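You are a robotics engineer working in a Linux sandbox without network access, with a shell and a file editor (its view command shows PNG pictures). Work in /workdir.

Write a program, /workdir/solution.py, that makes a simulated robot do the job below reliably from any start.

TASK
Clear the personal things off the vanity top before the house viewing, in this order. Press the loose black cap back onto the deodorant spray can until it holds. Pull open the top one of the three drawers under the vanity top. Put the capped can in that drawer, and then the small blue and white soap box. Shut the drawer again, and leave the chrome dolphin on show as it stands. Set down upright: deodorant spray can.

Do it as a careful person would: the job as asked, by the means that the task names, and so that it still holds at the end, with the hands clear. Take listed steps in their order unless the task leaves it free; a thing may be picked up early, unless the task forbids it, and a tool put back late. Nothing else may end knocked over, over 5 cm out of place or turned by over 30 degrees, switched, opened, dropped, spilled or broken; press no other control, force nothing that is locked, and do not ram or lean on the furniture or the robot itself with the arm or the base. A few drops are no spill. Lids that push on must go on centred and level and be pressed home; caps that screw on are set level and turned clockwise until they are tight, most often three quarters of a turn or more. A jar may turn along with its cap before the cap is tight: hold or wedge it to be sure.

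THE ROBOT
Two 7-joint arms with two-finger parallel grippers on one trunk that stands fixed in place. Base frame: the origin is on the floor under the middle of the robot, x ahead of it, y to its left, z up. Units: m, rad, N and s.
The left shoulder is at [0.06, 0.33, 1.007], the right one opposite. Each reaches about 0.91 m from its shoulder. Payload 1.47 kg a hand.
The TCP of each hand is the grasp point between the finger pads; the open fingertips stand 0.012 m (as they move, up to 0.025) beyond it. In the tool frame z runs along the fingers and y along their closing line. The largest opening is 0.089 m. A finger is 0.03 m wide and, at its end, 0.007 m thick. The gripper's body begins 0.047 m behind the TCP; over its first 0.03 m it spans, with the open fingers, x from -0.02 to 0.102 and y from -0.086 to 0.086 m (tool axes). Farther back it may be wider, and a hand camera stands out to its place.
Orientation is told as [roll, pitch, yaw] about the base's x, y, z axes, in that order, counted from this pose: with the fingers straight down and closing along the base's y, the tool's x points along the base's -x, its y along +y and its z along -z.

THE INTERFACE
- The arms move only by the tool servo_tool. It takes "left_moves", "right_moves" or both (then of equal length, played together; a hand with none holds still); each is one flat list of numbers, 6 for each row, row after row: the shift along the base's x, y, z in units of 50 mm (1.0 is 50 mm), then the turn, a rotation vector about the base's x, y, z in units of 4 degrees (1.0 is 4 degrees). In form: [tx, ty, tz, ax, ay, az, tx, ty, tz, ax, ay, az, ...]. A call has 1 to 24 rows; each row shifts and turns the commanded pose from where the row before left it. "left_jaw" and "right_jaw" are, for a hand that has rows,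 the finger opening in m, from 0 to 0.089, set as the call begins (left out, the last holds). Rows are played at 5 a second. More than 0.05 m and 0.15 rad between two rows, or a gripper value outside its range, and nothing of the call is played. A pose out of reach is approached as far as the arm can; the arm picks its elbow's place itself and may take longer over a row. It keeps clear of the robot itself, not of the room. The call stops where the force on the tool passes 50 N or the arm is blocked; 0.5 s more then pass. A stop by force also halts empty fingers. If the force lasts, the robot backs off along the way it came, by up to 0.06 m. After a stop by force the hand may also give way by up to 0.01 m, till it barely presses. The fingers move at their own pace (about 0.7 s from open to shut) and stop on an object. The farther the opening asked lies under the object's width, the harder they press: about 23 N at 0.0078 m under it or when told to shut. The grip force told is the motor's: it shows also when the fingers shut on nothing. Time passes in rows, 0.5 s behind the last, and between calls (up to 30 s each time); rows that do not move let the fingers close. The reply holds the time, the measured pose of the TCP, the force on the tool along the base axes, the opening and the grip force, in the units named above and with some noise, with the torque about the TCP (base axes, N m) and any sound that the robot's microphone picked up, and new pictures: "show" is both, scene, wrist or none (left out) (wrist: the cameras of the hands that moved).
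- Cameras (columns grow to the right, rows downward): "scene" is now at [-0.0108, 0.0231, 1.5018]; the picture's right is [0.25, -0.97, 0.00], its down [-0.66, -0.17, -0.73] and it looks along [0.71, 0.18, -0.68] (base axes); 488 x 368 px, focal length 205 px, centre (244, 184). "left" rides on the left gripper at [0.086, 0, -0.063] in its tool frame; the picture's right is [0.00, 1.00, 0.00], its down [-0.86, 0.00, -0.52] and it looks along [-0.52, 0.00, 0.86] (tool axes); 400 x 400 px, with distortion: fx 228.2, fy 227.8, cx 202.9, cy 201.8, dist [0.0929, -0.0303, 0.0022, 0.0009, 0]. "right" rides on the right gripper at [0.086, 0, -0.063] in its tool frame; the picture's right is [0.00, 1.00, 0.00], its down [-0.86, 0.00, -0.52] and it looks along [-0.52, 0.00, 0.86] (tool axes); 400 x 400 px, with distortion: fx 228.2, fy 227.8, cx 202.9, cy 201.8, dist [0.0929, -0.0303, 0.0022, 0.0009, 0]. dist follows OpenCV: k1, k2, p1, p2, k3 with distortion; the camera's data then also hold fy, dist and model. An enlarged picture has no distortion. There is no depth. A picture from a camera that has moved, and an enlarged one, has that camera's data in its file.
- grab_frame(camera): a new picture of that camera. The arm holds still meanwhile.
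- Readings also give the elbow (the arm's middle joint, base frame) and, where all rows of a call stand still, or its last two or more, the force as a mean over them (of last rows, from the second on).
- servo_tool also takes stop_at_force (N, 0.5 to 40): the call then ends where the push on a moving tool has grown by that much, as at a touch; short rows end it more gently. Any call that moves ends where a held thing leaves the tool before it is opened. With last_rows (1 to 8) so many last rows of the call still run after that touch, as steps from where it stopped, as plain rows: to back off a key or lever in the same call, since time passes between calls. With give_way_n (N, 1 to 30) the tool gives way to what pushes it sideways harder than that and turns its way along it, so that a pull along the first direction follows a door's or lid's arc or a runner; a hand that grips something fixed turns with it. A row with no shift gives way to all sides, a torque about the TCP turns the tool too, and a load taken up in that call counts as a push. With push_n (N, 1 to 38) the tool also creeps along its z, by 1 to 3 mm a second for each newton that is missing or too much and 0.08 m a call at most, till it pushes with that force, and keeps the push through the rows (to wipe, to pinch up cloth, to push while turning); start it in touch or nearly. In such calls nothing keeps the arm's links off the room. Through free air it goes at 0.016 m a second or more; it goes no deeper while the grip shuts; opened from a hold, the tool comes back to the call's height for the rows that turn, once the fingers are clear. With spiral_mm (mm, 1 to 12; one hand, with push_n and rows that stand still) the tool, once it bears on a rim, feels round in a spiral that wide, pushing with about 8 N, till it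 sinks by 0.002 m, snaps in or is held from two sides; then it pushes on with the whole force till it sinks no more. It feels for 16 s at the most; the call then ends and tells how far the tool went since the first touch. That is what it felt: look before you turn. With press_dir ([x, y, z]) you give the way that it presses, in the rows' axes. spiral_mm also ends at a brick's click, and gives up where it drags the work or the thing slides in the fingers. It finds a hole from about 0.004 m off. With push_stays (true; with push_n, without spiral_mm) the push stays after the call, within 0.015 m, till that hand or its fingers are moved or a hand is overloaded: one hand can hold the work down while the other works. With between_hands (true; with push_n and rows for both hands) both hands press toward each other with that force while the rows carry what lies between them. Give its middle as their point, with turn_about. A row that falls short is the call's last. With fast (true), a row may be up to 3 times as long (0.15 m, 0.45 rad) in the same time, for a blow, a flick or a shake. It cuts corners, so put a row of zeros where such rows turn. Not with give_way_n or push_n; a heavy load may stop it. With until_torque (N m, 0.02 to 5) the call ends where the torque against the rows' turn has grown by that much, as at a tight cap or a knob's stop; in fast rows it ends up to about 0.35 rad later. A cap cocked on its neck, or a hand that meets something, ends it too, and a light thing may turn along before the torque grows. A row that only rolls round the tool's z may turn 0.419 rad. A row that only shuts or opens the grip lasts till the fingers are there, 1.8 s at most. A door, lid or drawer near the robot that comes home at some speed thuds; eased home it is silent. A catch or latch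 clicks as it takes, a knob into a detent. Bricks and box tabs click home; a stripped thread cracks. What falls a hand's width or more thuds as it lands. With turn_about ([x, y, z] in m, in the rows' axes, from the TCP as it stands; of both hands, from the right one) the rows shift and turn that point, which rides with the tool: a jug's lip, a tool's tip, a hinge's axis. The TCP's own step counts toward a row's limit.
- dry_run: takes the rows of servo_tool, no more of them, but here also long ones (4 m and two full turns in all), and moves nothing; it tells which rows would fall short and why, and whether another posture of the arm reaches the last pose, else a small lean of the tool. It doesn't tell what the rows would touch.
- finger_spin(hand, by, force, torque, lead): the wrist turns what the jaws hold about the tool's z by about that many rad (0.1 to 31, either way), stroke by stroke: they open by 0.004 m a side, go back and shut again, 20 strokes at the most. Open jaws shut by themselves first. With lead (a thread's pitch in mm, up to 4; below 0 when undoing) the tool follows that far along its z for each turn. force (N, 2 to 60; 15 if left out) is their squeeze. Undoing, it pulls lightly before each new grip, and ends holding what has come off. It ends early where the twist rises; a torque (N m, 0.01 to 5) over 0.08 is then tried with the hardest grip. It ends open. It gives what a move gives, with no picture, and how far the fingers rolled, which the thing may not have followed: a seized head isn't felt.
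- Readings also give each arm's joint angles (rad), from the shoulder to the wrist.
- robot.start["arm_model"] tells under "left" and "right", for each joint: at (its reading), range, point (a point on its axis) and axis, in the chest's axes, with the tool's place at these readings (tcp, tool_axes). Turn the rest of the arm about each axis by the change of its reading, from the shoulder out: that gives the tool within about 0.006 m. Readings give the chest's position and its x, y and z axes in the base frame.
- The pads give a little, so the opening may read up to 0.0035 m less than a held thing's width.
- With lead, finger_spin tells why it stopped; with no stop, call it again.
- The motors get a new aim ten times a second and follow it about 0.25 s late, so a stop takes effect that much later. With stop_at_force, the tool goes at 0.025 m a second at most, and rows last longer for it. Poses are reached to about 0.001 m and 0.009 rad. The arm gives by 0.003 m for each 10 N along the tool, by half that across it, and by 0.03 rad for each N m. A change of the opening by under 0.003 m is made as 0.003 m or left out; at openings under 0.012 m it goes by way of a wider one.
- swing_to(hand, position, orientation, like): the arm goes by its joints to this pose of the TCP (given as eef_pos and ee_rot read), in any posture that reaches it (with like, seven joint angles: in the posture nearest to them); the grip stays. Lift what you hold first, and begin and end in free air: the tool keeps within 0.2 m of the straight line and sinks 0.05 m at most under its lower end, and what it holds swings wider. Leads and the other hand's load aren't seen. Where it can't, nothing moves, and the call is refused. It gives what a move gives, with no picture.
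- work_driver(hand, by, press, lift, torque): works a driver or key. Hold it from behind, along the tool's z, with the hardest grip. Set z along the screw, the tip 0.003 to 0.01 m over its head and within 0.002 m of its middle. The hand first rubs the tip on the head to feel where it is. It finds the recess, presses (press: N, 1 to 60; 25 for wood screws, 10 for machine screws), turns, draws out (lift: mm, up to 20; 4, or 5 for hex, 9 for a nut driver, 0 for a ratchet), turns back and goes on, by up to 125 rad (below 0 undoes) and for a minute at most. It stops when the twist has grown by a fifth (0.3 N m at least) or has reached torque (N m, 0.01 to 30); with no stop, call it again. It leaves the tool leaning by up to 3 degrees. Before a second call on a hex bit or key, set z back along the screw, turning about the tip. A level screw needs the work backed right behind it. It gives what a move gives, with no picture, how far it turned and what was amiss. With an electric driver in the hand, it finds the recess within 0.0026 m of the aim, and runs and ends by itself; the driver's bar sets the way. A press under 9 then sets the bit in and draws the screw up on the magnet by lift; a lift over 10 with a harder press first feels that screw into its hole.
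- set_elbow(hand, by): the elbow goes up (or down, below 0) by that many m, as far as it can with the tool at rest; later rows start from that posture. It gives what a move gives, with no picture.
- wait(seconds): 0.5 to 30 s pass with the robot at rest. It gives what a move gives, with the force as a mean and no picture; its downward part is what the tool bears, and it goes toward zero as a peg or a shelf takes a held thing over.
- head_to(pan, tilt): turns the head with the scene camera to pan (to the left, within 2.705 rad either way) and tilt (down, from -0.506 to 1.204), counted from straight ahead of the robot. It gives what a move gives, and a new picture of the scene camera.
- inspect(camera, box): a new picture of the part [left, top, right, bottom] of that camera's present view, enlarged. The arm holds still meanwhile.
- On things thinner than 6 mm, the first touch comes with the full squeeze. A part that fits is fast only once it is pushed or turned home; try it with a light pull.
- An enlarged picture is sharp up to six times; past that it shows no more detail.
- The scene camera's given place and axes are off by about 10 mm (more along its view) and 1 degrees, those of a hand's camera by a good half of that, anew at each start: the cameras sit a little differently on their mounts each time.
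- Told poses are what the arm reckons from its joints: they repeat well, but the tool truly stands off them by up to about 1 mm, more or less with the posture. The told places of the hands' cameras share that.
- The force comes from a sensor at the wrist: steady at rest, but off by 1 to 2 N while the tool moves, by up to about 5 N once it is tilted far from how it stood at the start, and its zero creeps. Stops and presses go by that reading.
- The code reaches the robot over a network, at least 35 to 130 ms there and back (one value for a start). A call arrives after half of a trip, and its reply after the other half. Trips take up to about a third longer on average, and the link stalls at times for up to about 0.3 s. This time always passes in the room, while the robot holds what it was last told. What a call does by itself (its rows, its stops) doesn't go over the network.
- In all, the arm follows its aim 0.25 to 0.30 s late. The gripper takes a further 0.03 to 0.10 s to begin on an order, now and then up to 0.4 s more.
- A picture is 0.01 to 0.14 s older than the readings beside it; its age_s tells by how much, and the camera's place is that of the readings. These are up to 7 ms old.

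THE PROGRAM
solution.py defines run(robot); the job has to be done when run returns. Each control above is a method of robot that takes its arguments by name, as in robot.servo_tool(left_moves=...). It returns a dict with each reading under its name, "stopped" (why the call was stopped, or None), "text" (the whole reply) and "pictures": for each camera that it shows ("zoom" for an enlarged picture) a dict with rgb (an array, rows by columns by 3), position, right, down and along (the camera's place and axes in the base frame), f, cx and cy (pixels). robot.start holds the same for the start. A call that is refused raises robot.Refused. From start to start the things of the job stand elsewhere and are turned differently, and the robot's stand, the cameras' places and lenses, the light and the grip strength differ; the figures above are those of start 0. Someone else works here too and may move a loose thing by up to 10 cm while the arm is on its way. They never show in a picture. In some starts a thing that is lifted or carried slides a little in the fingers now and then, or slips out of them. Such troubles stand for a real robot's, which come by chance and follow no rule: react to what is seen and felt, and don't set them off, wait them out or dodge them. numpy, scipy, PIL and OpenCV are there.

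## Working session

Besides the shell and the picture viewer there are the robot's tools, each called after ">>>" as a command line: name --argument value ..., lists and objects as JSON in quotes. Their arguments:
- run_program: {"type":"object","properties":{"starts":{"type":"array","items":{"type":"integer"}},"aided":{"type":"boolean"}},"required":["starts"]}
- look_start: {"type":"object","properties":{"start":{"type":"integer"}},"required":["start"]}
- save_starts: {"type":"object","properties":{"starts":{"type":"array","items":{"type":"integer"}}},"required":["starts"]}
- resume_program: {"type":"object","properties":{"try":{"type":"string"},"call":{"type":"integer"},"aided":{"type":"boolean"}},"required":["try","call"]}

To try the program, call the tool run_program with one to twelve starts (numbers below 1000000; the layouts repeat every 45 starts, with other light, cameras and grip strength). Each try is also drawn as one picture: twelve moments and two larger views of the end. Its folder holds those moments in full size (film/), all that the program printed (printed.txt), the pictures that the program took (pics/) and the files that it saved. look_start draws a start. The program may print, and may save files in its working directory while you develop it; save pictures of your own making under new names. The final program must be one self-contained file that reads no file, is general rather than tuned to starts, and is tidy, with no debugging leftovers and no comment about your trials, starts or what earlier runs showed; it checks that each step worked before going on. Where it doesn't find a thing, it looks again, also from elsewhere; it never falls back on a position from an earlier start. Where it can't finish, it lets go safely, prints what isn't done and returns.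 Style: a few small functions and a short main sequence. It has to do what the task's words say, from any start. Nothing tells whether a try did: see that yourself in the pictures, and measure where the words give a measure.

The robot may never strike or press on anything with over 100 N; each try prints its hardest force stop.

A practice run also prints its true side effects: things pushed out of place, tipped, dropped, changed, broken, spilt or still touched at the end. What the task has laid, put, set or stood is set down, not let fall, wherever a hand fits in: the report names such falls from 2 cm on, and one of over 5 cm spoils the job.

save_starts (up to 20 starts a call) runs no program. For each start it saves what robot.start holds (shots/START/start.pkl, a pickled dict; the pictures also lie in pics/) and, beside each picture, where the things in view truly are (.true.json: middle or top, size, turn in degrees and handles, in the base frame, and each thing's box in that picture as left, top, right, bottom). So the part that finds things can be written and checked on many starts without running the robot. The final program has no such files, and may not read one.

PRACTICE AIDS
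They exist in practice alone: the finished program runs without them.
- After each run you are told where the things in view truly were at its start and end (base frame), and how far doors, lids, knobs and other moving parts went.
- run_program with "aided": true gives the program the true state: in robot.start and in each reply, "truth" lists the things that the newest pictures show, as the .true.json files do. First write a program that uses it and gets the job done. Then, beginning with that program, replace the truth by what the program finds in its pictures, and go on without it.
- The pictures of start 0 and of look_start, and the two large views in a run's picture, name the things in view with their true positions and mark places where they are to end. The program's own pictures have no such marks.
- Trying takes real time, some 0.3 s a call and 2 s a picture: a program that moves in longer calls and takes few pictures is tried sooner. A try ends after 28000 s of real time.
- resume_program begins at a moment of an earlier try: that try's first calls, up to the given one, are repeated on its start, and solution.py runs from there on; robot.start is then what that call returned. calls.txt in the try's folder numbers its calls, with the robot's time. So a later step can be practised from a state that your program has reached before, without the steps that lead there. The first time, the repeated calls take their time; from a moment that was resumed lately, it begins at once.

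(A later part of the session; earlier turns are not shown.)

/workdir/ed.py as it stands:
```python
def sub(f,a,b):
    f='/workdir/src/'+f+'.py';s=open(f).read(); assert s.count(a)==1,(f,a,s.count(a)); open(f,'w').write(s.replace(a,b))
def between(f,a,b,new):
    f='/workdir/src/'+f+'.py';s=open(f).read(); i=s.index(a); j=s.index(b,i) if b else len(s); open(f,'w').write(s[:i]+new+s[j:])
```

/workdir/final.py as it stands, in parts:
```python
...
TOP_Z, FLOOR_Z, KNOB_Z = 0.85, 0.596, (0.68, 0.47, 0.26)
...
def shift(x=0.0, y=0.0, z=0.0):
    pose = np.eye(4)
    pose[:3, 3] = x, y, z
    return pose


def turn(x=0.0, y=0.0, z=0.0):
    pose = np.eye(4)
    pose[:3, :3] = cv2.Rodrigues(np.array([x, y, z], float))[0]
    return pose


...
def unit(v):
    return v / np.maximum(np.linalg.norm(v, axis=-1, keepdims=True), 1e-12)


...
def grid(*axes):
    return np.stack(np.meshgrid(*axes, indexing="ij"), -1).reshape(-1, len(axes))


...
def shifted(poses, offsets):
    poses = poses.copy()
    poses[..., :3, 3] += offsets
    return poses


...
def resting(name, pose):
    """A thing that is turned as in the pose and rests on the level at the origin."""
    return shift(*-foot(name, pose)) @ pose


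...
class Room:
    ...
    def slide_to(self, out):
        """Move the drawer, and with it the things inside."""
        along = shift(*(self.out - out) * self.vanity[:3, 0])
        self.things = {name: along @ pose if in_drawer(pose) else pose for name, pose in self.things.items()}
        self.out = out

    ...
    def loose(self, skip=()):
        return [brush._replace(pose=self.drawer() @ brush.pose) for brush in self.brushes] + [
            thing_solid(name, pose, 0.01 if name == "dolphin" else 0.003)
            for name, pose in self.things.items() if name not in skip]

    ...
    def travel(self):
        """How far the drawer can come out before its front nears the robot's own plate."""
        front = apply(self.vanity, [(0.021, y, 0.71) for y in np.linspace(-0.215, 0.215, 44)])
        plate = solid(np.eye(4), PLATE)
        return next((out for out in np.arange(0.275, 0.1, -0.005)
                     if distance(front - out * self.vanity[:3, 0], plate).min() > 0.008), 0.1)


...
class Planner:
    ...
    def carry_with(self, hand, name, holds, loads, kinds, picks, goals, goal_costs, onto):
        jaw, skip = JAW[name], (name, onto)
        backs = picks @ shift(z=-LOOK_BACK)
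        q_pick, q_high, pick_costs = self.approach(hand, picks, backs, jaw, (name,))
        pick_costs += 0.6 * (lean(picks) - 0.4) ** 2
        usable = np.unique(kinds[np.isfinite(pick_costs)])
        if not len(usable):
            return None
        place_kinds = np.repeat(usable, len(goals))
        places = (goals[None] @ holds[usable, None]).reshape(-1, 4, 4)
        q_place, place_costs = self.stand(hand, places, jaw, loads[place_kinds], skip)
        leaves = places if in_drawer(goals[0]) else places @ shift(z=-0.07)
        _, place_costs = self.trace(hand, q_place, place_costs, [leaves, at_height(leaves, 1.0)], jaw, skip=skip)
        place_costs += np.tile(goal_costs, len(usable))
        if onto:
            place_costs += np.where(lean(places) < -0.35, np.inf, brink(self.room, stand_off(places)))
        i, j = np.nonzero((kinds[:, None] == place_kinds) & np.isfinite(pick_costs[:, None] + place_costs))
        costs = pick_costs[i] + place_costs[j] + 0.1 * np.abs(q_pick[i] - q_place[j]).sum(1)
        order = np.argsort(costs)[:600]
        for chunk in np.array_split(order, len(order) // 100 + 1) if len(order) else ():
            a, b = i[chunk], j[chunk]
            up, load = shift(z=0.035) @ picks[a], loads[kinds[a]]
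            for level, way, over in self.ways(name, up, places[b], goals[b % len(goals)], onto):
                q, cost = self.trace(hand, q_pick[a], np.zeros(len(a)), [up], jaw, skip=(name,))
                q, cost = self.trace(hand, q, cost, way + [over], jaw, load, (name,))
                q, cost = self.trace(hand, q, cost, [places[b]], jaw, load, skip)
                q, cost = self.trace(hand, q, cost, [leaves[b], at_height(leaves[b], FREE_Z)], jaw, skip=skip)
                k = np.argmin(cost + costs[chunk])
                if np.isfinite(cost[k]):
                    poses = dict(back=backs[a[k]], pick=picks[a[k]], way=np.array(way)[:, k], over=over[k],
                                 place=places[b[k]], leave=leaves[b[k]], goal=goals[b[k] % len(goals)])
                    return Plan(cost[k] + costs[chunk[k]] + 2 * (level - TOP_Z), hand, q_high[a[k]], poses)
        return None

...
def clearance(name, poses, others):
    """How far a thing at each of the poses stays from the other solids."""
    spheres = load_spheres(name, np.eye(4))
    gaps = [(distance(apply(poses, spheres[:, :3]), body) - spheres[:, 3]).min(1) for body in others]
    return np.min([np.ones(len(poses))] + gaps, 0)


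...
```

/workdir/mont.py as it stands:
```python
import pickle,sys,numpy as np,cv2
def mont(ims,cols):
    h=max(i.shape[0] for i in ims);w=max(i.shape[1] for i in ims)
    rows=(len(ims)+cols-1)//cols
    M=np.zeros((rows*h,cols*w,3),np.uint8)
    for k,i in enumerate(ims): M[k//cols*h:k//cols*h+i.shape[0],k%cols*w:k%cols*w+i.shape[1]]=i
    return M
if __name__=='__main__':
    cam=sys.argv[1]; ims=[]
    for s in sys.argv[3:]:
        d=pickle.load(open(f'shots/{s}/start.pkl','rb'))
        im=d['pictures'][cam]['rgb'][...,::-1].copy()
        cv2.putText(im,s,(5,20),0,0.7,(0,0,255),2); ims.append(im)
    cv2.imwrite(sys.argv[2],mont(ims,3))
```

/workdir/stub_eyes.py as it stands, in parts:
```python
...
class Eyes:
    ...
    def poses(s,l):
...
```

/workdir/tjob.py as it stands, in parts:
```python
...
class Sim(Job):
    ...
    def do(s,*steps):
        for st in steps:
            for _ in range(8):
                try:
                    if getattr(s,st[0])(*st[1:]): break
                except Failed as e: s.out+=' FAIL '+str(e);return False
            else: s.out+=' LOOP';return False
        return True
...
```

```bash
cd /workdir && cat src/f_find.py; cat devtail.py x3.py resume_tail.py
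```

```text
# ---------------------------------------------------------------- finding the vanity

GAPS = joined([segment((0.021, y, 0.2), (0.021, y, 0.76), 28) for y in (0.215, -0.215)] +
              [segment((0.021, -0.2, z), (0.021, 0.2, z), 20) for z in (0.571, 0.375)])


def nudged(vanity, step):
    return vanity @ shift(*step[:2]) @ turn(z=step[2])


def golden(view, size):
    """How much yellower than their surroundings spots of this many pixels are."""
    red, green, blue = np.moveaxis(view.rgb + 10, 2, 0)
    yellow = blur(np.log((red + green) / 2 / blue), size / 5)
    return cv2.morphologyEx(yellow, cv2.MORPH_TOPHAT, np.ones((int(2 * size) | 1,) * 2))


def find_vanity(view, places, headings):
    """The vanity's pose, from three brass knobs over one of the places and the gaps round the drawers."""
    size = 0.03 * view.scale(places.mean(0) + (0, 0, KNOB_Z[1]))
    gold = blur(cv2.dilate(golden(view, size), np.ones((int(size / 2) | 1,) * 2)), 1)
    pixels = view.project(places[:, None] + np.outer(KNOB_Z, (0, 0, 1)))
    knobs = np.cbrt((sample(gold, pixels) * view.shows(pixels)).prod(1))
    near = np.arange(-0.012, 0.013, 0.004)
    poses = spread_over(places[knobs.argmax()] + grid(near, near, [0]), spins(headings))
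    pixels, normals, _ = view.outline(GAPS, poses)
    guess = poses[np.sqrt(np.clip(view.groove(pixels, normals), 0, 20) * view.shows(pixels)).sum(1).argmax()]
    step, misses, lengths = fit(view, GAPS, lambda step: nudged(guess, step), np.array([0.02, 0.02, 0.05]),
                                (4, 2), view.groove, 2.0)
    return nudged(guess, step) if knobs.max() > 0.12 and (misses < 1.5) @ lengths > 0.45 * lengths.sum() else None


def square_up(view, vanity):
    """The vanity's pose and the turn of the hand's camera that together fit the gaps best."""
    def pose_of(step):
        return view.seen_after(np.r_[0, 0, 0, step[3:]], nudged(vanity, step))

    step, _, _ = fit(view, GAPS, pose_of, np.r_[0.02, 0.02, 0.05, [0.012] * 3], (3, 2, 1.5), view.groove, 2.0)
    return nudged(vanity, step), np.r_[0, 0, 0, step[3:]]


# ---------------------------------------------------------------- finding things

FLOOR_CELLS = grid(np.arange(0.072, 0.37, 0.004), np.linspace(-0.156, 0.156, 79), [FLOOR_Z + 0.007]).reshape(-1, 79, 3)
DOLPHIN_BODY = [(0.015, 0, 0.01), (-0.02, 0, 0.012), (-0.055, 0, 0.03), (-0.04, 0, 0.06),
                (0.0, 0, 0.115), (0.03, 0, 0.115), (0.055, 0, 0.117)]


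def ring(radius, z, end):
    """A rim: it shows where its side faces the camera, or its end does (upper 1, lower -1, none 0)."""
    out, along = TURNS[:, :3, 0], TURNS[:, :3, 1]
    faces = np.stack([out, np.tile((0, 0, end), (len(out), 1)) if end else out], 1)
    return Edges(radius * out + (0, 0, z), radius * along * np.pi / 12, faces)


def box_edges(half):
    parts = []
    for a, b, along in (np.roll(np.eye(3), k, 0) for k in range(3)):
        for i, j in grid((-1, 1), (-1, 1)):
            middle, run = (i * a + j * b) * half + (0, 0, SOAP[2] / 2), along * (half - 0.005)
            parts.append(segment(middle - run, middle + run, int(along @ half / 0.005), (i * a, j * b)))
    return parts


def shape(name, distance_from_axis):
    """A thing's edges in its own frame; a round one as they show from the side of its x axis."""
    if name == "soap box":
        stripe = segment((-0.04, -0.003, SOAP[2]), (0.04, -0.003, SOAP[2]), 10, [(0, 0, 1)] * 2)
        return joined(box_edges(SOAP / 2 - (0.0015, 0.001, 0.001)) + [stripe])
    if name == "dolphin":
        base = ring(1, 0.003, 1)
        return Edges(base.points * (0.048, 0.031, 1) - (0.006, 0, 0), base.along * (0.048, 0.031, 1), base.faces)
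    top = 0.112 if name == "can" else SIZES[name][2] - 0.0025
    x, y = 0.023 * turn(z=np.arccos(RADIUS / max(distance_from_axis, RADIUS)))[:2, 0]
    parts = [segment((x, side, 0.002), (x, side, top), int(top / 0.007)) for side in (y, -y)]
    if name == "can":
        parts += [ring(0.0233, top, 0), ring(0.013, 0.142, 1), ring(0.0085, 0.148, 1)]
    else:
        parts += [ring(0.0217, top, 1)] * 2 + [ring(0.0233, z, 0) for z in (0.1225, 0.118, 0.005) if name != "cap"]
    return joined(parts + [ring(0.0233, 0.001, -1)])


def face_camera(view, name, poses):
    """The poses, those of a round thing spun toward the camera, and the thing's edges."""
    eyes = np.einsum("ni,nij->nj", view.pose[:3, 3] - poses[:, :3, 3], poses[:, :3, :3])
    edges = shape(name, np.median(np.hypot(eyes[:, 0], eyes[:, 1])))
    return poses @ spins(heading(eyes.T)) if name in ROUND else poses, edges


def stances(name):
    """The ways in which a thing can rest on the level: upright first, then tipped."""
    turns = spins(np.arange(40) * np.pi / 20)
    if name == "dolphin":
        return [TURNS]
    if name in ROUND:
        return [np.eye(4)[None], turns @ resting(name, turn(y=np.pi / 2))]
    return [turns] + [turns[:20] @ resting(name, tip) for tip in (turn(x=np.pi), turn(x=np.pi / 2), turn(y=np.pi / 2))]


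def leaning_poses(name, places, walls):
    """The poses over these places in which a round thing, either end up, leans on one of the walls."""
    found = []
    for tilt in np.radians(np.r_[20:75:6, 106:161:6]):
        poses = spread_over(places, FINE_TURNS @ resting(name, turn(y=tilt)))
        found.append(poses[np.abs(clearance(name, poses, walls) - 0.002) < 0.008])
    return np.concatenate(found)


class Clues:
    """Coarse maps of a picture: which way its edges run, and where it is dark or blue against the ground."""

    def __init__(self, view, point):
        self.view = view = view.shrunk(point, 600)
        colour = np.percentile(view.rgb[view.clear >= view.clear.max()], 60, 0)
        tone = np.log((view.rgb + 10) / (colour + 10))
        dy, dx = np.gradient(tone, axis=(0, 1))
        xx, yy, xy = (blur((a * b).mean(2), 0.8) for a, b in ((dx, dx), (dy, dy), (dx, dy)))
        self.cos, self.sin = (part / (xx + yy + 0.03 ** 2) for part in (xx - yy, 2 * xy))
        self.busy = blur((xx + yy) / (xx + yy + 0.04 ** 2), 4)
        self.shade = view.gray / colour.mean()
        self.dark = blur(np.clip((0.7 - self.shade) / 0.2, 0, 1), 2)
        self.blue = blur(np.clip((tone[..., 2] - tone[..., 0] - 0.2) / 0.4, 0, 1), 2)

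    def at(self, image, poses, points):
        """The map's values at points of a thing at each pose; middling where they are out of sight."""
        pixels = self.view.project(apply(poses, points))
        return np.where(self.view.shows(pixels), sample(image, pixels), 0.3)

    def colours(self, name, poses):
        """How well the colours fit a thing at each pose, from 0 to 1."""
        if name == "soap box" and upright(poses[0]):
            band, white = (self.at(self.blue, poses, grid((-0.03, -0.01, 0.032), [y], [SOAP[2]])).mean(1) for y in (-0.016, 0.023))
            return np.clip((band - white) / 0.6, 0, 1)
        if name == "soap box":
            blue = self.at(self.blue, poses, grid((-0.03, 0, 0.03), (-0.02, 0, 0.02), (0.005, 0.03)))
            return 0.7 * np.clip(blue.mean(1) / 0.08, 0, 1)
        if name == "dolphin":
            return np.clip(self.at(self.busy, poses, DOLPHIN_BODY).mean(1) / 0.6, 0, 1) ** 2
        top = SIZES[name][2]
        black = self.at(self.dark, poses, [(0, 0, top - 0.008)])[:, 0]
        if name == "cap":
            return black
        printed = np.clip(self.at(self.busy, poses, grid([0], [0], (0.03, 0.06, 0.09))).max(1) / 0.3, 0, 1)
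        return black if name == "capped can" else printed * (1 - 0.3 * black)

    def outlines(self, name, poses):
        """How well the picture's edges follow the thing's at each pose, from 0 to 1."""
        poses, edges = face_camera(self.view, name, poses)
        pixels, normals, lengths = self.view.outline(edges, poses)
        x, y = np.moveaxis(normals, -1, 0)
        follow = sample(self.cos, pixels) * (x * x - y * y) + sample(self.sin, pixels) * 2 * x * y
        shown = lengths * self.view.shows(pixels)
        return (follow * shown).sum(1) / np.maximum(shown.sum(1), 0.7 * lengths.sum(1))

    def in_sight(self, name, pose):
        """The best score that a thing could get at the pose, for all that the picture shows of it."""
        poses, edges = face_camera(self.view, name, pose[None])
        pixels, _, lengths = self.view.outline(edges, poses[0])
        marks = apply(pose, [(0, 0, SIZES[name][2] / 2), (0, 0, SIZES[name][2] - 0.008)])
        share = self.view.shows(pixels) @ lengths / lengths.sum()
        return min(share / 0.7, 1) * self.view.shows(self.view.project(marks)).all()

    def fittest(self, name, poses):
        colours = self.colours(name, poses)
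        keep = np.argsort(-colours)[:40000]
        parts = np.array_split(poses[keep], len(keep) // 2000 + 1)
        scores = colours[keep] * np.concatenate([self.outlines(name, part) for part in parts])
        return scores.max(), poses[keep[scores.argmax()]]

    def best_of(self, name, poses, turnable):
        """The score and the pose of the best match for a thing at or right beside one of the poses."""
        if not len(poses):
            return 0.0, np.eye(4)
        _, pose = self.fittest(name, poses)
        turns = spins(np.arange(-0.08, 0.09, 0.02) if turnable else [0]) @ resting(name, pose)
        return self.fittest(name, spread_over(around(foot(name, pose), 0.003, 0.001), turns))

    def best(self, name, places, stance):
        """The same for a thing in one stance at one of the places."""
        places = places[self.view.frames(self.view.project(places + middle(name, stance[0])))]
        if len(places):
            rough = self.colours(name, spread_over(places, stance[::3])).reshape(len(places), -1).max(1)
            places = places[(rough > 0.4 * rough.max()) & (rough > 0.1)]
        return self.best_of(name, spread_over(places, stance), len(stance) > 1)


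def refine(view, name, pose, propped=False):
    """The pose of a resting thing, fitted to the picture's edges; its height and slope too if it may be propped up."""
    spun, edges = face_camera(view, name, pose[None])
    view, across = view.shrunk(pose[:3, 3], 1500), unit(np.cross((0, 0, 1), pose[:3, 2]))
    reach, turnable = 0.005 * view.scale(pose[:3, 3]), name not in ROUND or lying(pose)
    spread = np.array([0.005, 0.005, 0.002 * propped, 0.1 * turnable, 0.1 * propped]) + 1e-5

    def pose_of(step):
        place = foot(name, pose) + (step[0], step[1], max(step[2], -0.002))
        return shift(*place) @ resting(name, turn(z=step[3]) @ turn(*step[4] * across) @ spun[0])

    step, _, _ = fit(view, edges, pose_of, spread, reach / np.array([1, 2, 4]) + 1, view.step, 6.0)
    return pose_of(step) @ np.linalg.inv(spun[0]) @ pose


def which_way_up(view, pose):
    """The cap's pose, turned end for end if the end that shows says so: the hollow one is much darker."""
    closed = (view.pose[:3, 3] - middle("cap", pose)) @ pose[:3, 2] > 0
    end = ring(0.015, CAP_H * closed, 0).points
    hollow = np.median(sample(view.gray, view.project(apply(pose, end)))) < 0.17 * np.percentile(view.gray, 60)
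    return pose @ shift(z=CAP_H) @ turn(y=np.pi) if hollow == closed else pose


def find_clutter(view, drawer, solids):
    """The cells of the drawer's floor that are in plain sight, and those of them that something lies on."""
    cells = apply(drawer, FLOOR_CELLS.reshape(-1, 3))
    pixels = view.project(cells)
    seen = view.shows(pixels) & ~view.screened(cells, solids, 0.006)
    floor = sample(np.log(blur(view.gray, 1) + 10), pixels).reshape(FLOOR_CELLS.shape[:2])
    marked = np.abs(floor - cv2.medianBlur(floor, 5)) + np.hypot(*np.gradient(floor)) > 0.08
    marked = cv2.erode(cv2.morphologyEx(marked.astype(np.uint8), cv2.MORPH_CLOSE, np.ones((3, 3))), np.ones((3, 3)))
    return seen.reshape(floor.shape), marked > 0


def clutter_solids(marked):
    """Low boxes, in the drawer's frame, that cover the marked cells of its floor; narrow ones are lower."""
    count, labels = cv2.connectedComponents(marked.astype(np.uint8))
    boxes = []
    for cells in (FLOOR_CELLS[labels == k] for k in range(1, count) if (labels == k).sum() > 25):
        frame = turn(z=heading(np.linalg.eigh(np.cov(cells.T))[1][:, -1]))
        cells = np.array(sorted((cells @ frame[:3, :3]).tolist()))
        for part in np.array_split(cells, int(1 + np.ptp(cells[:, 0]) / 0.045)):
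            (x0, y0, _), (x1, y1, _) = part.min(0) - 0.003, part.max(0) + 0.003
            boxes.append(solid(frame, ((x0, x1), (y0, y1), (FLOOR_Z, FLOOR_Z + min(0.6 * (y1 - y0), 0.025)))))
    return boxes

# ======== development only ========
import pickle,sys,traceback,time
LOG=[];NOTE=[];JOB=[]
def note(*a): NOTE.append(f"{JOB[0].body.state['t']:.0f} "+' '.join(str(x) for x in a))
def wrap(cls,name,after):
    f=getattr(cls,name) if cls else globals()[name]
    def g(*a,**k):
        r=f(*a,**k);after(r,*a,**k);return r
    setattr(cls,name,g) if cls else globals().__setitem__(name,g)
wrap(Hands,'__init__',lambda r,s,robot:JOB.append(s))
def _call(r,s,control,**a):
    if control in('inspect','head_to'):
        J=JOB[0];cam=a.get('camera','scene');fr=sys._getframe(2);st=[]
        while fr and len(st)<3:
            if fr.f_code.co_name not in('g','look','<listcomp>','<lambda>'): st.append(fr.f_code.co_name+(' '+str(fr.f_locals['name']) if 'name' in fr.f_locals and not st else ''))
            fr=fr.f_back
        M=J.eyes.mounts.get(cam)
        LOG.append(dict(name=st[0],cam=cam,pic=r['pictures'].get('zoom') or r['pictures'][cam],state={k:v for k,v in s.state.items() if k not in('pictures','text','truth','arm_model')},truth=r.get('truth'),
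          vanity=J.room.vanity,out=J.room.out,things=dict(J.room.things),load=J.load and tuple(J.load),brushes=[tuple(b) for b in J.room.brushes],
          mount=moved(J.eyes.mount(cam)) if M else np.eye(4)))
    if r.get('stopped') and 'as much as was asked' not in r['stopped']: note('STOP',r['stopped'][:150]);print(' STOP',s.state['t'],r['stopped'][:120])
    if r.get('heard'): note('heard',r['heard'])
    for k in r:
        if 'reach' in k or 'short' in k: note('REACH',k,r[k])
    if control=='servo_tool' and 'push_n' in a: note('push',a['push_n'],[np.round(r[h+'_force'],1) for h in HANDS if h+'_moves' in a])
wrap(Body,'call',_call)
def _best(r,s,name,poses,turnable): LOG[-1].setdefault('scores',[]).append((name,round(float(r[0]),2),r[1]))
wrap(Clues,'best_of',_best)
def _note(r,s,name,pose):
    V=np.linalg.inv(s.vanity)@pose;e=''
    for t in (LOG[-1]['truth'] or []):
        if t['name']=={'cap':'lid','can':'deodorant can','capped can':'deodorant can','dolphin':'chrome dolphin'}.get(name,name): e=f"err {((middle(name,pose)-t['centre'])[:2]*1e3).round()} tilt {t['tilt']}"
    note(f'#{len(LOG)-1}',LOG[-1]['name'],'->',name,foot(name,V).round(3),V[2,2].round(1),max([x[1] for x in LOG[-1].get('scores',[]) if x[0]==name] or [0]),e)
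wrap(Room,'note',_note)
wrap(Room,'slide_to',lambda r,s,out: note('out',round(out,4)) if sys._getframe(2).f_code.co_name!='slide_with' else 0)
wrap(Hands,'lower',lambda r,s,pose,above:note('lower',round(r,4),((s.pose()-pose)[:3,3]*1e3).round(1)))
for n in('carry','drag','slide'):
    wrap(Planner,n,lambda r,s,*a,n=n:note(n,a[0],r and (r.hand,round(float(r.cost),1),[round(float(lean(r.poses[k])),2) for k in('pick','place','touch','hook','grip') if k in r.poses])))
_init=Failed.__init__
def _failed(s,*a):
    _init(s,*a);note('FAILED',*a);print(' trouble',JOB[0].body.state['t'],f'#{len(LOG)-1}',str(a[0])[:100])
Failed.__init__=_failed
_run=run
def run(robot):
    t=time.time()
    try: _run(robot)
    except Exception: traceback.print_exc(file=sys.stdout)
    print(' t',JOB[0].body.state['t'],'pics',len(LOG),f'real {time.time()-t:.0f}')
    pickle.dump(LOG,open('log.pkl','wb'));open('notes.txt','w').write('\n'.join(NOTE)+'\n')

def _seen(r,s,names):
    if SHOW: print(f' {s.body.state["t"]:.0f} #{len(LOG)-1}',can_truth(s).replace(' brushes ',' ')[:90]);SHOW.clear()
SHOW=[];wrap(Job,'look_in_drawer',_seen)
for _n in('bring','bear_on'): wrap(Hands,_n,lambda r,s,name,plan,*a,_n=_n:(print('  ',_n,((plan.poses['end']-plan.poses['touch'])[:3,3]@s.room.vanity[:3,:3]).round(2)[:2] if _n=='bear_on' else ('in' if in_drawer(plan.poses['goal']) else 'top')+' lying'*lying(plan.poses['goal']),end=''),_n=='bear_on' and SHOW.append(1)))
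def _run(robot):
    J=Job(robot);n='capped can';room=J.room;rng=np.random.default_rng(int(abs(robot.start['left_eef_pos'][0])*1e4)+SEED)
    for st in(J.find_drawers,J.cap_can,J.open_drawer): J.attempt(st)
    J.look_in_drawer([n])
    for trial in range(COUNT):
        try:
            J.survey((n,));plan=J.plan.carry(n,*drawer_spots(room,n));W=plan.poses['way'].copy();plan.poses['way']=W[:3];J.take(n,plan)
            u=rng.uniform(.35,1.75)
            if u>1: J.go(W[2],.025);P=blend(W[2:3],W[3],u-1)[0]
            else: P=blend(W[1:2],W[2],u)[0]
            J.go(P);f=P[:3,3]
            J.move(shift(*f)@turn(*rng.normal(0,.06,2))@shift(*-f)@P);J.release(.075);J.rise();print(f'\ndrop {trial} u {u:.2f}',end='')
        except Failed as e: J.back_out();print('\nreal trouble',end='')
        SHOW.append(1)
        try: J.attempt(J.stow,n);print(' DONE',can_truth(J).replace(' brushes ',' '),end='')
        except Failed as e: print('NOT DONE',e);break
        try: J.bring(n,J.plan.set_aside(n,np.eye(4)))
        except Failed as e: J.back_out();J.attempt(J.stow,n);J.bring(n,J.plan.set_aside(n,np.eye(4)))

# ======== resume harness ========
def resumed(robot,RUN,START,IDX):
    now=robot.start;robot.start=pickle.load(open(f'/workdir/shots/{START}/start.pkl','rb'))
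    J=Job(robot);J.body.state.update(now);room=J.room
    L=pickle.load(open(f'/workdir/runs/{RUN:03d}_start{START}/log.pkl','rb'));l=L[IDX]
    room.vanity=l['vanity'];room.out=l['out'];room.things=dict(l['things']);room.brushes=[Solid(*b) for b in l['brushes']]
    for h in HANDS:
        M=[x['mount'] for x in L[:IDX+1] if x['cam']==h][-1];r=Rotation.from_matrix(M[:3,:3]).as_rotvec()
        J.eyes.mounts[h].append((np.r_[(M@np.linalg.inv(moved(np.r_[0,0,0,r])))[:3,3],r],np.full(6,1e6)))
    J.hand=min(HANDS,key=lambda h:-J.body.joints(h)[0]);J.pressed_home=True
    return J
def can_truth(J,T=None):
    T=T or LOG[-1]['truth'];d={t['name']:t for t in T[::-1]};D=np.linalg.inv(J.room.drawer());o=''
    if 'deodorant can' in d:
        c=apply(D,d['deodorant can']['centre']);o=f"can {c.round(3)} tilt {d['deodorant can']['tilt']}"
        if 'lid' in d: o+=f" head {np.degrees(heading(apply(D,d['lid']['centre'])-c)):.0f}"
    return o+' brushes '+' '.join(f"{apply(D,t['centre'])[:2].round(3)}/{t['yaw']:.0f}" for t in T if t['name']=='makeup brush')
```

```bash
cd /workdir && ls runs/033_start21 runs/033_start5; tail -30 runs/033_start21/printed.txt; tail -12 runs/033_start21/calls.txt | cut -c1-250; tail -30 runs/033_start21/notes.txt | cut -c1-250
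```

```text
runs/033_start21:
calls.txt
film
film.png
pics
printed.txt
solution.py

runs/033_start5:
calls.txt
film
film.png
log.pkl
notes.txt
pics
printed.txt
solution.py

drop 0 u 1.10 309 #30 can [0.092 0.134 0.672] tilt 38 head 124 
   bring top   bring in DONE can [ 0.118 -0.106  0.673] tilt 0 head 0    bring top
drop 1 u 1.29 640 #58 can [0.16  0.086 0.673] tilt 0 head 0 [ 0.203 -0.042]/-2
 DONE can [0.16  0.086 0.673] tilt 0 head 0 [ 0.203 -0.042]/-2   bring top
drop 2 u 0.44 804 #72 can [0.199 0.13  0.672] tilt 37 head 103 
 trouble 849.9 #74 stopped in row 5 (right hand): the force on the tool changed by as much as was asked; the commanded 
   bring in DONE can [ 0.12  -0.105  0.673] tilt 0 head 0    bring top
drop 3 u 1.13 1118 #95 can [0.247 0.005 0.62 ] tilt 90 head -20 [ 0.203 -0.042]/-2 [ 0.291 -0.126]/-6
   bear_on [-0.03  0.04] 1211 #99 can [0.219 0.038 0.62 ] tilt 90 head -23 [ 0.202 -0.042]/-2 [ 0.291 -0.126]/-6
   bring top   bring in DONE can [ 0.119 -0.106  0.673] tilt 0 head 0    bring top STOP 1512.1 stopped in row 5 (left hand): the held thing left the tool; the commanded pose is now the measured one
 trouble 1512.1 #124 the capped can slipped out of the fingers

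real trouble 1547 #127 can [0.369 0.013 0.874] tilt 90 head -61 [ 0.202 -0.042]/-2
 trouble 1546.6 #127 no way to reach it was found
667 1599.3 s servo_tool
668 1600.5 s servo_tool
669 1600.5 s inspect
670 1613.2 s servo_tool
671 1614.9 s swing_to
672 1616.1 s servo_tool
673 1617.1 s servo_tool
674 1617.1 s inspect
675 1617.2 s inspect
676 1627.9 s inspect
677 1640.0 s inspect
678 1641.1 s inspecttail: cannot open 'runs/033_start21/notes.txt' for reading: No such file or directory
```

```bash
cd /workdir && ls -la runs/033_start5/log.pkl; ls runs/033_start21/pics | wc -l; ls -la runs/033_start21/pics | tail -5; free -m; cat runs/033_start5/printed.txt; tail -3 runs/033_start5/calls.txt; ls -la --time-style=full-iso runs/033_start21 runs/033_start5; df -h /workdir | tail -1
```

```text
-rw-r--r-- 1 agent agent 27105675 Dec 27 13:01 runs/033_start5/log.pkl
278
-rw-r--r-- 1 agent agent 174714 Jan  1  1970 737_zoom.png
-rw-r--r-- 1 agent agent    200 Jan  1  1970 738_zoom.json
-rw-r--r-- 1 agent agent 172574 Jan  1  1970 738_zoom.png
-rw-r--r-- 1 agent agent    201 Jan  1  1970 739_zoom.json
-rw-r--r-- 1 agent agent 154726 Jan  1  1970 739_zoom.png
               total        used        free      shared  buff/cache   available
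Mem:            3984         265        3793          13          99        3719
Swap:              0           0           0

drop 0 u 0.70 327 #30 can [0.294 0.146 0.62 ] tilt 90 head 10 
 trouble 358.1 #31 the fingers did not meet the capped can
 trouble 418.1 #35 the fingers did not meet the capped can
 trouble 478.3 #39 the fingers did not meet the capped can
 trouble 522.4 #42 the fingers did not meet the capped can
 trouble 566.8 #45 the fingers did not meet the capped can
 trouble 611.2 #48 the fingers did not meet the capped can
 trouble 656.2 #51 the fingers did not meet the capped can
 trouble 716.3 #55 the fingers did not meet the capped can
 trouble 722.4 #55 the fingers did not meet the capped can
NOT DONE the fingers did not meet the capped can
 t 722.4 pics 56 real 538
264 716.3 s servo_tool
265 718.4 s servo_tool
266 722.4 s servo_tool
runs/033_start21:
total 1444
drwxr-xr-x  4 agent agent    4096 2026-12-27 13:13:51.857442361 +0000 .
drwxr-xr-x 77 agent agent    4096 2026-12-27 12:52:16.353380428 +0000 ..
-rw-r--r--  1 agent agent   14878 1970-01-01 00:00:00.000000000 +0000 calls.txt
drwxr-xr-x  2 agent agent    4096 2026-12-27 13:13:51.797442358 +0000 film
-rw-r--r--  1 agent agent 1338360 1970-01-01 00:00:00.000000000 +0000 film.png
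drwxr-xr-x  2 agent agent   12288 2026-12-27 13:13:08.479546612 +0000 pics
-rw-r--r--  1 agent agent    1167 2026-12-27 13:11:43.825436240 +0000 printed.txt
-rw-r--r--  1 agent agent   93585 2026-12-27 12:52:16.359325330 +0000 solution.py

runs/033_start5:
total 27980
drwxr-xr-x  4 agent agent     4096 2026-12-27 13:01:28.889406842 +0000 .
drwxr-xr-x 77 agent agent     4096 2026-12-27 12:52:16.353380428 +0000 ..
-rw-r--r--  1 agent agent     5648 1970-01-01 00:00:00.000000000 +0000 calls.txt
drwxr-xr-x  2 agent agent     4096 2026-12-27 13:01:28.857406841 +0000 film
-rw-r--r--  1 agent agent  1409209 1970-01-01 00:00:00.000000000 +0000 film.png
-rw-r--r--  1 agent agent 27105675 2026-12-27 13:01:14.893406173 +0000 log.pkl
-rw-r--r--  1 agent agent     4180 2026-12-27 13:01:14.896977492 +0000 notes.txt
drwxr-xr-x  2 agent agent     4096 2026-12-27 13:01:07.811679694 +0000 pics
-rw-r--r--  1 agent agent      670 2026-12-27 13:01:14.879561486 +0000 printed.txt
-rw-r--r--  1 agent agent    93585 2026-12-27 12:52:16.313280681 +0000 solution.py
/dev/vda        252G  4.0G   78G   5% /
```

```bash
cd /workdir && grep -n "" runs/033_start5/notes.txt | sed -n '25,110p' | cut -c1-200
```

```text
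25:276 #25 track capped can -> capped can [ 0.101 -0.084  0.85 ] 1.0 0.94 err [-1.  0.] tilt 0
26:279 #26 track capped can -> capped can [ 0.102 -0.084  0.85 ] 1.0 0.89 err [-0. -0.] tilt 0
27:282 #27 track capped can -> capped can [ 0.103 -0.085  0.85 ] 1.0 0.63 err [ 1. -1.] tilt 0
28:294 heard thud
29:310 #29 examine capped can -> capped can [0.004 0.142 0.594] -0.3 0.65 err [-15.  -4.] tilt 90
30:327 carry capped can None
31:327 carry capped can None
32:327 carry capped can None
33:327 drag capped can ('right', 11.0, [0.0])
34:358 lower inf [  0.3  -0.5 -10.2]
35:358 FAILED the fingers did not meet the capped can
36:370 #33 examine capped can -> capped can [0.015 0.145 0.596] -0.2 0.78 err [-5. -0.] tilt 90
37:387 carry capped can None
38:387 carry capped can None
39:387 carry capped can None
40:387 drag capped can ('right', 3.3, [0.0])
41:418 lower inf [-0.3  0.4 -8.9]
42:418 FAILED the fingers did not meet the capped can
43:431 #37 examine capped can -> capped can [0.004 0.142 0.594] -0.3 0.65 err [-15.  -4.] tilt 90
44:447 carry capped can None
45:447 carry capped can None
46:447 carry capped can None
47:447 drag capped can ('right', 10.8, [0.0])
48:478 lower inf [ -0.3  -0.2 -10. ]
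49:478 FAILED the fingers did not meet the capped can
50:490 #41 examine capped can -> capped can [0.004 0.142 0.594] -0.3 0.65 err [-16.  -4.] tilt 90
51:490 carry capped can None
52:490 carry capped can None
53:490 carry capped can None
54:490 drag capped can ('right', 11.2, [0.0])
55:522 lower inf [  0.1   0.  -11. ]
56:522 FAILED the fingers did not meet the capped can
57:535 #44 examine capped can -> capped can [0.003 0.142 0.594] -0.3 0.64 err [-16.  -4.] tilt 90
58:535 carry capped can None
59:535 carry capped can None
60:535 carry capped can None
61:535 drag capped can ('right', 10.3, [0.0])
62:567 lower inf [  0.4   0.5 -10.1]
63:567 FAILED the fingers did not meet the capped can
64:579 #47 examine capped can -> capped can [0.003 0.141 0.594] -0.3 0.65 err [-17.  -4.] tilt 90
65:579 carry capped can None
66:579 carry capped can None
67:579 carry capped can None
68:579 drag capped can ('right', 8.7, [0.0])
69:611 lower inf [ 0.2  0.5 -9.5]
70:611 FAILED the fingers did not meet the capped can
71:623 #50 examine capped can -> capped can [0.005 0.142 0.594] -0.3 0.62 err [-15.  -4.] tilt 90
72:623 carry capped can None
73:623 carry capped can None
74:623 carry capped can None
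75:623 drag capped can ('right', 8.4, [0.0])
76:656 lower inf [ 0.3 -0.2 -9.8]
77:656 FAILED the fingers did not meet the capped can
78:668 #53 examine capped can -> capped can [0.013 0.145 0.596] -0.2 0.77 err [-6. -1.] tilt 90
79:685 carry capped can None
80:685 carry capped can None
81:685 carry capped can None
82:685 drag capped can ('right', 3.3, [0.0])
83:716 lower inf [ -0.1   0.4 -10. ]
84:716 FAILED the fingers did not meet the capped can
85:722 FAILED the fingers did not meet the capped can
```

```bash
cd /workdir && export OMP_NUM_THREADS=1 OPENBLAS_NUM_THREADS=1 && cat t16.py && python t16.py 33 5 28,29,30,31,33,34 3
```

```text
# t16.py RUN START idx,idx : draw the believed pose (red) over the pictures
from dev import *
run,s=int(sys.argv[1]),int(sys.argv[2]);idx=list(map(int,sys.argv[3].split(',')))
L=list(views2([run],[s]));ims=[]
for i in idx:
    l=L[i];v=mkview(l);im=bgr(l)
    for n,P in l['things'].items():
        if n in('capped can','cap'): draw(v,im,n,P)
    for n,sc,P in l.get('scores',[])[:1]: draw(v,im,n,P,(0,255,0)); cv2.putText(im,str(sc),(5,35),0,.5,(0,255,0))
    ims.append(im)
cv2.imwrite('v/a.png',mont(ims,int(sys.argv[4]) if len(sys.argv)>4 else 3))
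```

View /workdir/v/a.png

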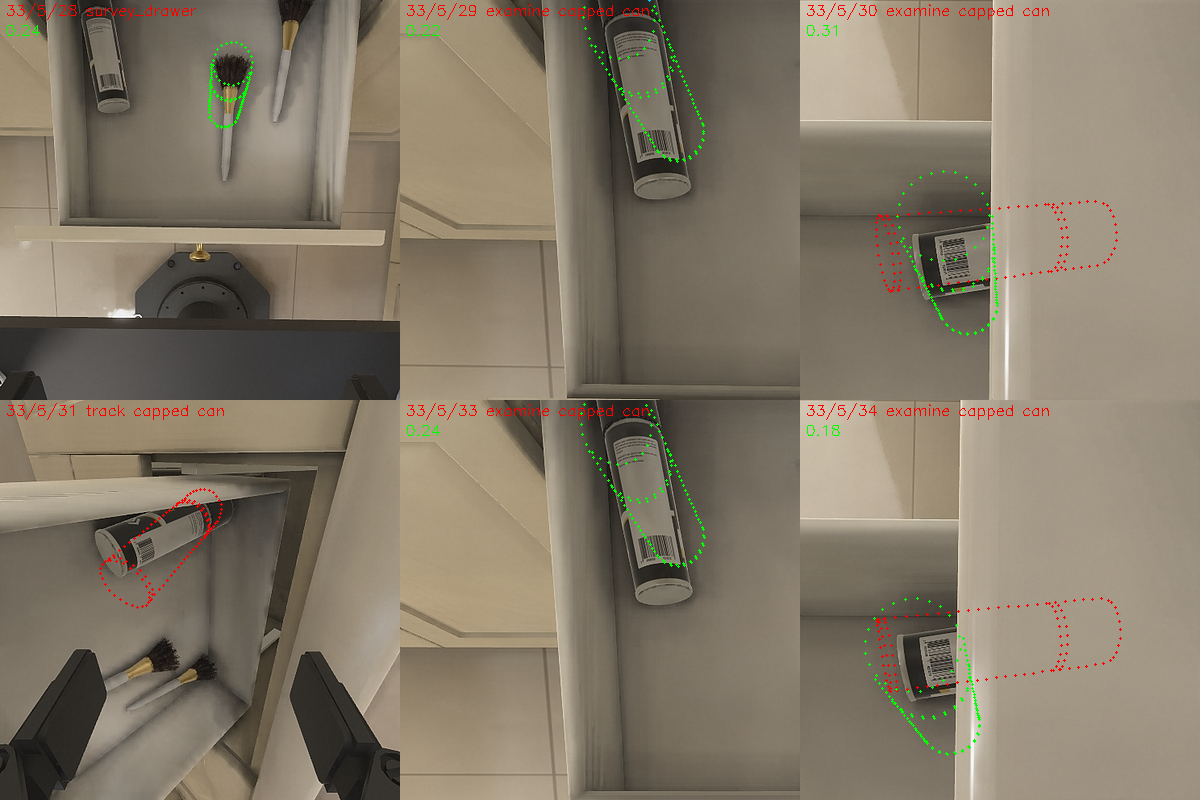

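```bash
cd /workdir && cat ed.py tly.py tjob.py dev.py truthroom.py
```

```text
def sub(f,a,b):
    f='/workdir/src/'+f+'.py';s=open(f).read(); assert s.count(a)==1,(f,a,s.count(a)); open(f,'w').write(s.replace(a,b))
def between(f,a,b,new):
    f='/workdir/src/'+f+'.py';s=open(f).read(); i=s.index(a); j=s.index(b,i) if b else len(s); open(f,'w').write(s[:i]+new+s[j:])
from tjob import *
# true-ish brushes (drawer frame): segments with radius
def sample_pose(rng,room,n='capped can'):
    obs=[solid(room.drawer(),r) for r in DRAWER[1:4]]+[solid(room.drawer(),((.385,.4),(-.2,.2),(.5,.7)))]+room.loose((n,))
    def gapof(p): return min(distance(apply(p,grid([0],[0],np.linspace(.02,.146,12))),b).min() for b in obs)-.023
    while 1:
        a=rng.uniform(0,6.283);f=np.array([rng.uniform(.1,.25),rng.uniform(-.14,.1)])
        c=f+rng.uniform(.03,.11)*np.array([np.cos(a),np.sin(a)])
        p=room.drawer()@shift(*c,FLOOR_Z)@turn(z=a)@resting(n,turn(y=np.pi/2))
        if abs(c[1])>.16 or c[0]<.07 or gapof(p)<0: continue
        if rng.random()<.7:
            d=rng.choice([-1,1])*p[:3,1]*.002
            while gapof(shift(*d)@p)>0: p=shift(*d)@p
        return p
if __name__=='__main__':
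  for k in map(int,sys.argv[1:]):
    rng=np.random.default_rng(k);n='capped can'
    for j in range(10):
        s=Sim(k);room=s.room;del room.things['cap'],room.things['can'];room.slide_to(room.travel())
        room.things[n]=p=sample_pose(rng,room);V=np.linalg.inv(room.drawer())@p;t=time.time()
        s.do(('stow',n))
        print(j,middle(n,V)[:2].round(3),round(np.degrees(heading(V[:3,2]))),s.out,f'{time.time()-t:.0f}s',flush=True)
import sys,time,types
from dev import *
from truthroom import *
def desc(p,k='pick'):
    if p is None: return 'NONE'
    return f"{p.hand[0]} c{p.cost:.1f} t{lean(p.poses[k]):+.1f}"
def brush(x,y,a=0): return [solid(shift(x,y)@turn(z=a),((u,v),(-w,w),(FLOOR_Z,FLOOR_Z+min(1.2*w,.025)))) for u,v,w in((-.09,-.03,.011),(-.03,.03,.014),(.03,.09,.022))]
class Sim(Job):
    def __init__(s,k):
        S,T=load(k);room=s.room=Room();d=T['vanity top drawer'];s.out=f'{k:2d}'
        room.vanity=shift(*d['handles'][0][:2])@turn(z=heading(-np.array(d['axis'])))
        room.things['cap']=room.vanity@shift(.148,-.21,TOP_Z)
        room.things['can']=shift(*T['deodorant can']['centre'][:2],TOP_Z)
        room.things['soap box']=shift(*T['soap box']['centre'][:2],TOP_Z)@turn(z=np.radians(T['soap box']['yaw']))
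        D=json.load(open('dolphins.json')) if os.path.exists('dolphins.json') else {}
        room.things['dolphin']=room.vanity@shift(*D.get(str(k),(.243,-.45)),TOP_Z)
        room.brushes=brush(.204,-.042)+brush(.293,-.126)
        s.body=types.SimpleNamespace(arms={h:Arm(S,h) for h in HANDS},robot=types.SimpleNamespace(Refused=KeyError),heard='');s.plan=Planner(s.body.arms,room)
        s.eyes=types.SimpleNamespace(examine=lambda *a:0,measure_drawer=lambda *a:0);s.hand='right';s.pose=lambda:np.eye(4)
    def survey(s,*a):pass
    look_closer=look_in_drawer=look_at_drawers=rise=back_out=arrive=release=move=survey
    def where(s,n,p): return str(foot(n,np.linalg.inv(s.room.drawer() if in_drawer(p) else s.room.vanity)@p).round(3).tolist()).replace(' ','')
    def take(s,n,p):
        if not p: s.out+=' | take NONE';raise Failed('x')
        s.out+=f' | {n} '+desc(p)+' E'*(len(p.poses['way'])>3)+f" L{foot(n,p.poses['way'][1]@np.linalg.inv(p.poses['place'])@p.poses['goal'])[2]-TOP_Z:.2f} "
    def set_on(s,*a):pass
    def press(s,*a): s.body.heard='snap'
    def bring(s,n,p):
        s.take(n,p);s.room.things[n]=g=p.poses['goal'];s.out+=f"{lean(p.poses['place']):+.1f} {'IN' if in_drawer(g) else 'top'}{'-lying' if lying(g) else ''}"+s.where(n,g)
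    def bear_on(s,n,p,f):
        if not p: s.out+=' | drag NONE';raise Failed('x')
        pose=s.room.things[n];o=(p.poses['end']-p.poses['touch'])[:3,3]
        if rolling(n,pose): a=unit(pose[:3,2]*(1,1,0));o=o-(o-o@a*a)/2
        s.room.things[n]=shift(*o)@pose;s.out+=' | drag '+desc(p,'touch')+s.where(n,pose)+'>'+s.where(n,s.room.things[n])
    def slide_drawer(s,tr):
        room=s.room;p=s.plan.slide(tr)
        if not p: s.out+=' slide NONE';raise Failed('x')
        room.slide_to(room.out-room.pulled(p.poses['end'],p.poses['grip']));s.out+=f" {p.hand[0]}{'K' if p.poses['grip'][2,3]<.7 else 'R'}{room.out:.2f}"
    def do(s,*steps):
        for st in steps:
            for _ in range(8):
                try:
                    if getattr(s,st[0])(*st[1:]): break
                except Failed as e: s.out+=' FAIL '+str(e);return False
            else: s.out+=' LOOP';return False
        return True
ALL=[('cap_can',),('open_drawer',),('stow','capped can'),('stow','capped can','soap box'),('shut_drawer',)]
if __name__=='__main__':
  for k in [int(a) for a in sys.argv[1:]] or range(45):
    t=time.time();s=Sim(k);s.do(*ALL);print(s.out,f'{time.time()-t:.0f}s',flush=True)
import pickle,glob,sys,os,time,json
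exec(''.join(open(f'/workdir/src/{f}.py').read() for f in('a_base','b_arm','c_room','d_plan','e_body','f_see','f_find','f_eyes','g_job')))
from mont import mont
def logs(run,starts=None):
    for f in sorted(glob.glob(f'/workdir/runs/{run:03d}_start*/log.pkl'),key=lambda f:int(f.split('start')[1].split('/')[0])):
        s=int(f.split('start')[1].split('/')[0])
        if starts is None or s in starts: yield s,pickle.load(open(f,'rb'))
def toolpose(l):
    h=l['cam'];p=shift(*l['state'][h+'_eef_pos']);p[:3,:3]=Rotation.from_euler('xyz',l['state'][h+'_ee_rot']).as_matrix();return p@DOWN
def mounts(L,n=4):
    M={}
    for l in L:
        h=l['cam']
        if h!='scene' and l['pic']['f']<245 and l['state'][h+'_grip_width']>.088 and len(M.setdefault(h,[]))<n:
            M[h].append(measure_mount(View(l['pic']),toolpose(l)))
    return {h:moved(np.average([m[0] for m in ms],0,[m[1]**-4 for m in ms])) for h,ms in M.items()},M
def views(runs,starts=None):
    for run in runs:
        for s,L in logs(run,starts):
            f=f'/workdir/runs/{run:03d}_start{s}/mounts.pkl'
            if not os.path.exists(f): pickle.dump(mounts(L)[0],open(f,'wb'))
            M=pickle.load(open(f,'rb'))
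            for i,l in enumerate(L):
                if l['cam']=='scene' or l['cam'] in M:
                    l.update(id=f'{run}/{s}/{i}',mount=M.get(l['cam'],np.eye(4)),T={t['name']:t for t in (l['truth'] or [])[::-1]});yield l
def mkview(l):
    v=View(l['pic'],l['mount'])
    if l['cam']!='scene':
        sp=hand_spheres(l['state'][l['cam']+'_grip_width']);v.hide(apply(toolpose(l),sp[:,:3]),sp[:,3])
    return v
def views2(runs,starts=None,name=None):
    for run in runs:
        for s,L in logs(run,starts):
            for i,l in enumerate(L):
                if name is None or l['name'].startswith(name):
                    l.update(id=f'{run}/{s}/{i}',T={t['name']:t for t in (l['truth'] or [])[::-1]});yield l
def draw(v,im,name,P,col=(0,0,255)):
    sp,E=face_camera(v,name,P[None]);px,n,ln=v.outline(E,sp[0])
    for p,a,ok in zip(px,ln,v.shows(px)):
        if a>0 and abs(p).max()<9999: cv2.circle(im,(p-.5).round().astype(int).tolist(),1,col if ok else (255,200,0),-1)
def bgr(l,txt=''):
    im=l['pic']['rgb'][...,::-1].copy();cv2.putText(im,l['id']+' '+l['name']+' '+txt,(5,15),0,.5,(0,0,255));return im
import json,glob,pickle,os,numpy as np
def load(s):
    S=pickle.load(open(f'shots/{s}/start.pkl','rb'));T={}
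    for f in glob.glob(f'shots/{s}/pics/*.true.json'):
        for t in json.load(open(f))['things']: T[t['name']]=t
    return S,T
```

```bash
cd /workdir && export OMP_NUM_THREADS=1 OPENBLAS_NUM_THREADS=1 && rm -rf src_old6 && cp -r src src_old6 && cat > ttop.py <<'E'
# ttop.py K.. : capped can lying on the counter, drawer open
from tjob import *
import resource
resource.setrlimit(resource.RLIMIT_AS,(3*2**30,3*2**30))
for k in map(int,sys.argv[1:]):
    rng=np.random.default_rng(k);n='capped can'
    for j in range(5):
        s=Sim(k);room=s.room;del room.things['cap'],room.things['can'];room.slide_to(room.travel())
        while 1:
            c=(rng.uniform(.06,.3),rng.uniform(-.35,.15));a=rng.uniform(0,6.283)
            p=room.vanity@shift(*c,TOP_Z)@turn(z=a)@resting(n,turn(y=np.pi/2))
            if clearance(n,p[None],room.loose())[0]>0.002: break
        room.things[n]=p;t=time.time()
        s.do(('stow',n))
        print(j,np.round(c,3),round(np.degrees(a)),s.out,f'{time.time()-t:.0f}s',resource.getrusage(0).ru_maxrss//1000,'MB',flush=True)
E
timeout 200 python ttop.py 21 2>&1 | tail -8
```

```text
       ~~~~~~~~~~~~~~~~^^^^^^^^^
  File "<string>", line 1680, in stow
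  File "<string>", line 494, in carry
  File "<string>", line 383, in cheapest
  File "<string>", line 383, in <genexpr>
  File "<string>", line 494, in <genexpr>
  File "<string>", line 513, in carry_with
numpy._core._exceptions._ArrayMemoryError: Unable to allocate 290. MiB for an array with shape (4896, 62208) and data type bool
```

```bash
cd /workdir && export OMP_NUM_THREADS=1 OPENBLAS_NUM_THREADS=1 && python - <<'E'
from ed import *
between('d_plan','        place_kinds = np.repeat(usable, len(goals))','        q_place, place_costs = self.stand','''        pairs = grid(usable, np.arange(len(goals)))
        place_kinds, targets = pairs[np.linspace(0, len(pairs) - 1, min(len(pairs), 30000)).astype(int)].T
        goals, goal_costs = goals[targets], goal_costs[targets]
        places = goals @ holds[place_kinds]
''')
sub('d_plan','place_costs += np.tile(goal_costs, len(usable))','place_costs += goal_costs')
sub('d_plan','''        i, j = np.nonzero((kinds[:, None] == place_kinds) & np.isfinite(pick_costs[:, None] + place_costs))
''','''        i, j = np.concatenate([grid(np.flatnonzero((kinds == kind) & np.isfinite(pick_costs)),
                                    np.flatnonzero((place_kinds == kind) & np.isfinite(place_costs)))
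                               for kind in usable]).T
''')
sub('d_plan','goals[b % len(goals)], onto)','goals[b], onto)')
sub('d_plan','goal=goals[b[k] % len(goals)])','goal=goals[b[k]])')
sub('f_find','''        found.append(poses[np.abs(clearance(name, poses, walls) - 0.002) < 0.008])
''','''        poses = poses[np.abs(clearance(name, poses, walls) - 0.002) < 0.008]
        onward = shifted(poses, 0.005 * np.sign(np.cos(tilt)) * unit(poses[:, :3, 2] * (1, 1, 0)))
        found.append(poses[clearance(name, poses, walls) - clearance(name, onward, walls) > 0.001])
''')
E
(timeout 500 python ttop.py 21 2>&1 | tail -8) & (timeout 500 python ttop.py 5 2>&1 | tail -8); wait
```

```text
0 [ 0.081 -0.035] 353 21 | capped can l c2.3 t+0.1 L0.11 +1.6 top[0.12,-0.3,0.85] | capped can r c2.0 t+0.5 E L0.03 +0.5 IN[0.12,-0.105,0.596] 18s 187 MB
1 [ 0.162 -0.294] 345 21 | capped can r c2.5 t+0.2 L0.13 +1.8 top[0.12,-0.3,0.85] | capped can r c2.0 t+0.5 E L0.03 +0.5 IN[0.12,-0.105,0.596] 12s 187 MB
2 [ 0.222 -0.251] 242 21 | capped can r c2.9 t+0.4 E L0.14 -1.2 IN[0.14,-0.135,0.596] 4s 187 MB
3 [ 0.298 -0.245] 307 21 | capped can r c3.7 t+0.2 L0.08 +1.8 top[0.07,0.12,0.85] | capped can l c2.0 t+0.5 E L0.03 +0.5 IN[0.12,-0.105,0.596] 12s 187 MB
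4 [ 0.228 -0.239] 67 21 | capped can r c3.0 t-0.1 L0.08 +1.5 top[0.12,0.18,0.85] | capped can l c2.0 t+0.5 E L0.03 +0.5 IN[0.12,-0.105,0.596] 13s 187 MB
0 [0.253 0.054] 186  5 | capped can l c2.8 t+0.4 E L0.14 -1.2 IN[0.12,-0.105,0.596] 15s 193 MB
1 [ 0.3   -0.024] 84  5 | capped can r c2.4 t+0.2 L0.04 +0.2 top-lying[0.11,-0.12,0.85] | capped can r c2.2 t+0.1 L0.13 +1.6 top[0.12,-0.18,0.85] | capped can r c2.0 t+0.5 E L0.03 +0.5 IN[0.12,-0.105,0.596] 37s 198 MB
2 [ 0.263 -0.154] 177  5 | capped can r c2.8 t+0.4 E L0.14 -1.2 IN[0.14,-0.135,0.596] 14s 198 MB
3 [0.223 0.085] 82  5 | capped can l c3.4 t+0.8 E L0.15 -0.8 IN[0.12,-0.105,0.596] 5s 198 MB
4 [0.275 0.086] 7  5 | capped can l c3.3 t+0.1 L0.07 +1.6 top[0.07,-0.24,0.85] | capped can r c2.0 t+0.5 E L0.03 +0.5 IN[0.12,-0.105,0.596] 14s 198 MB
```

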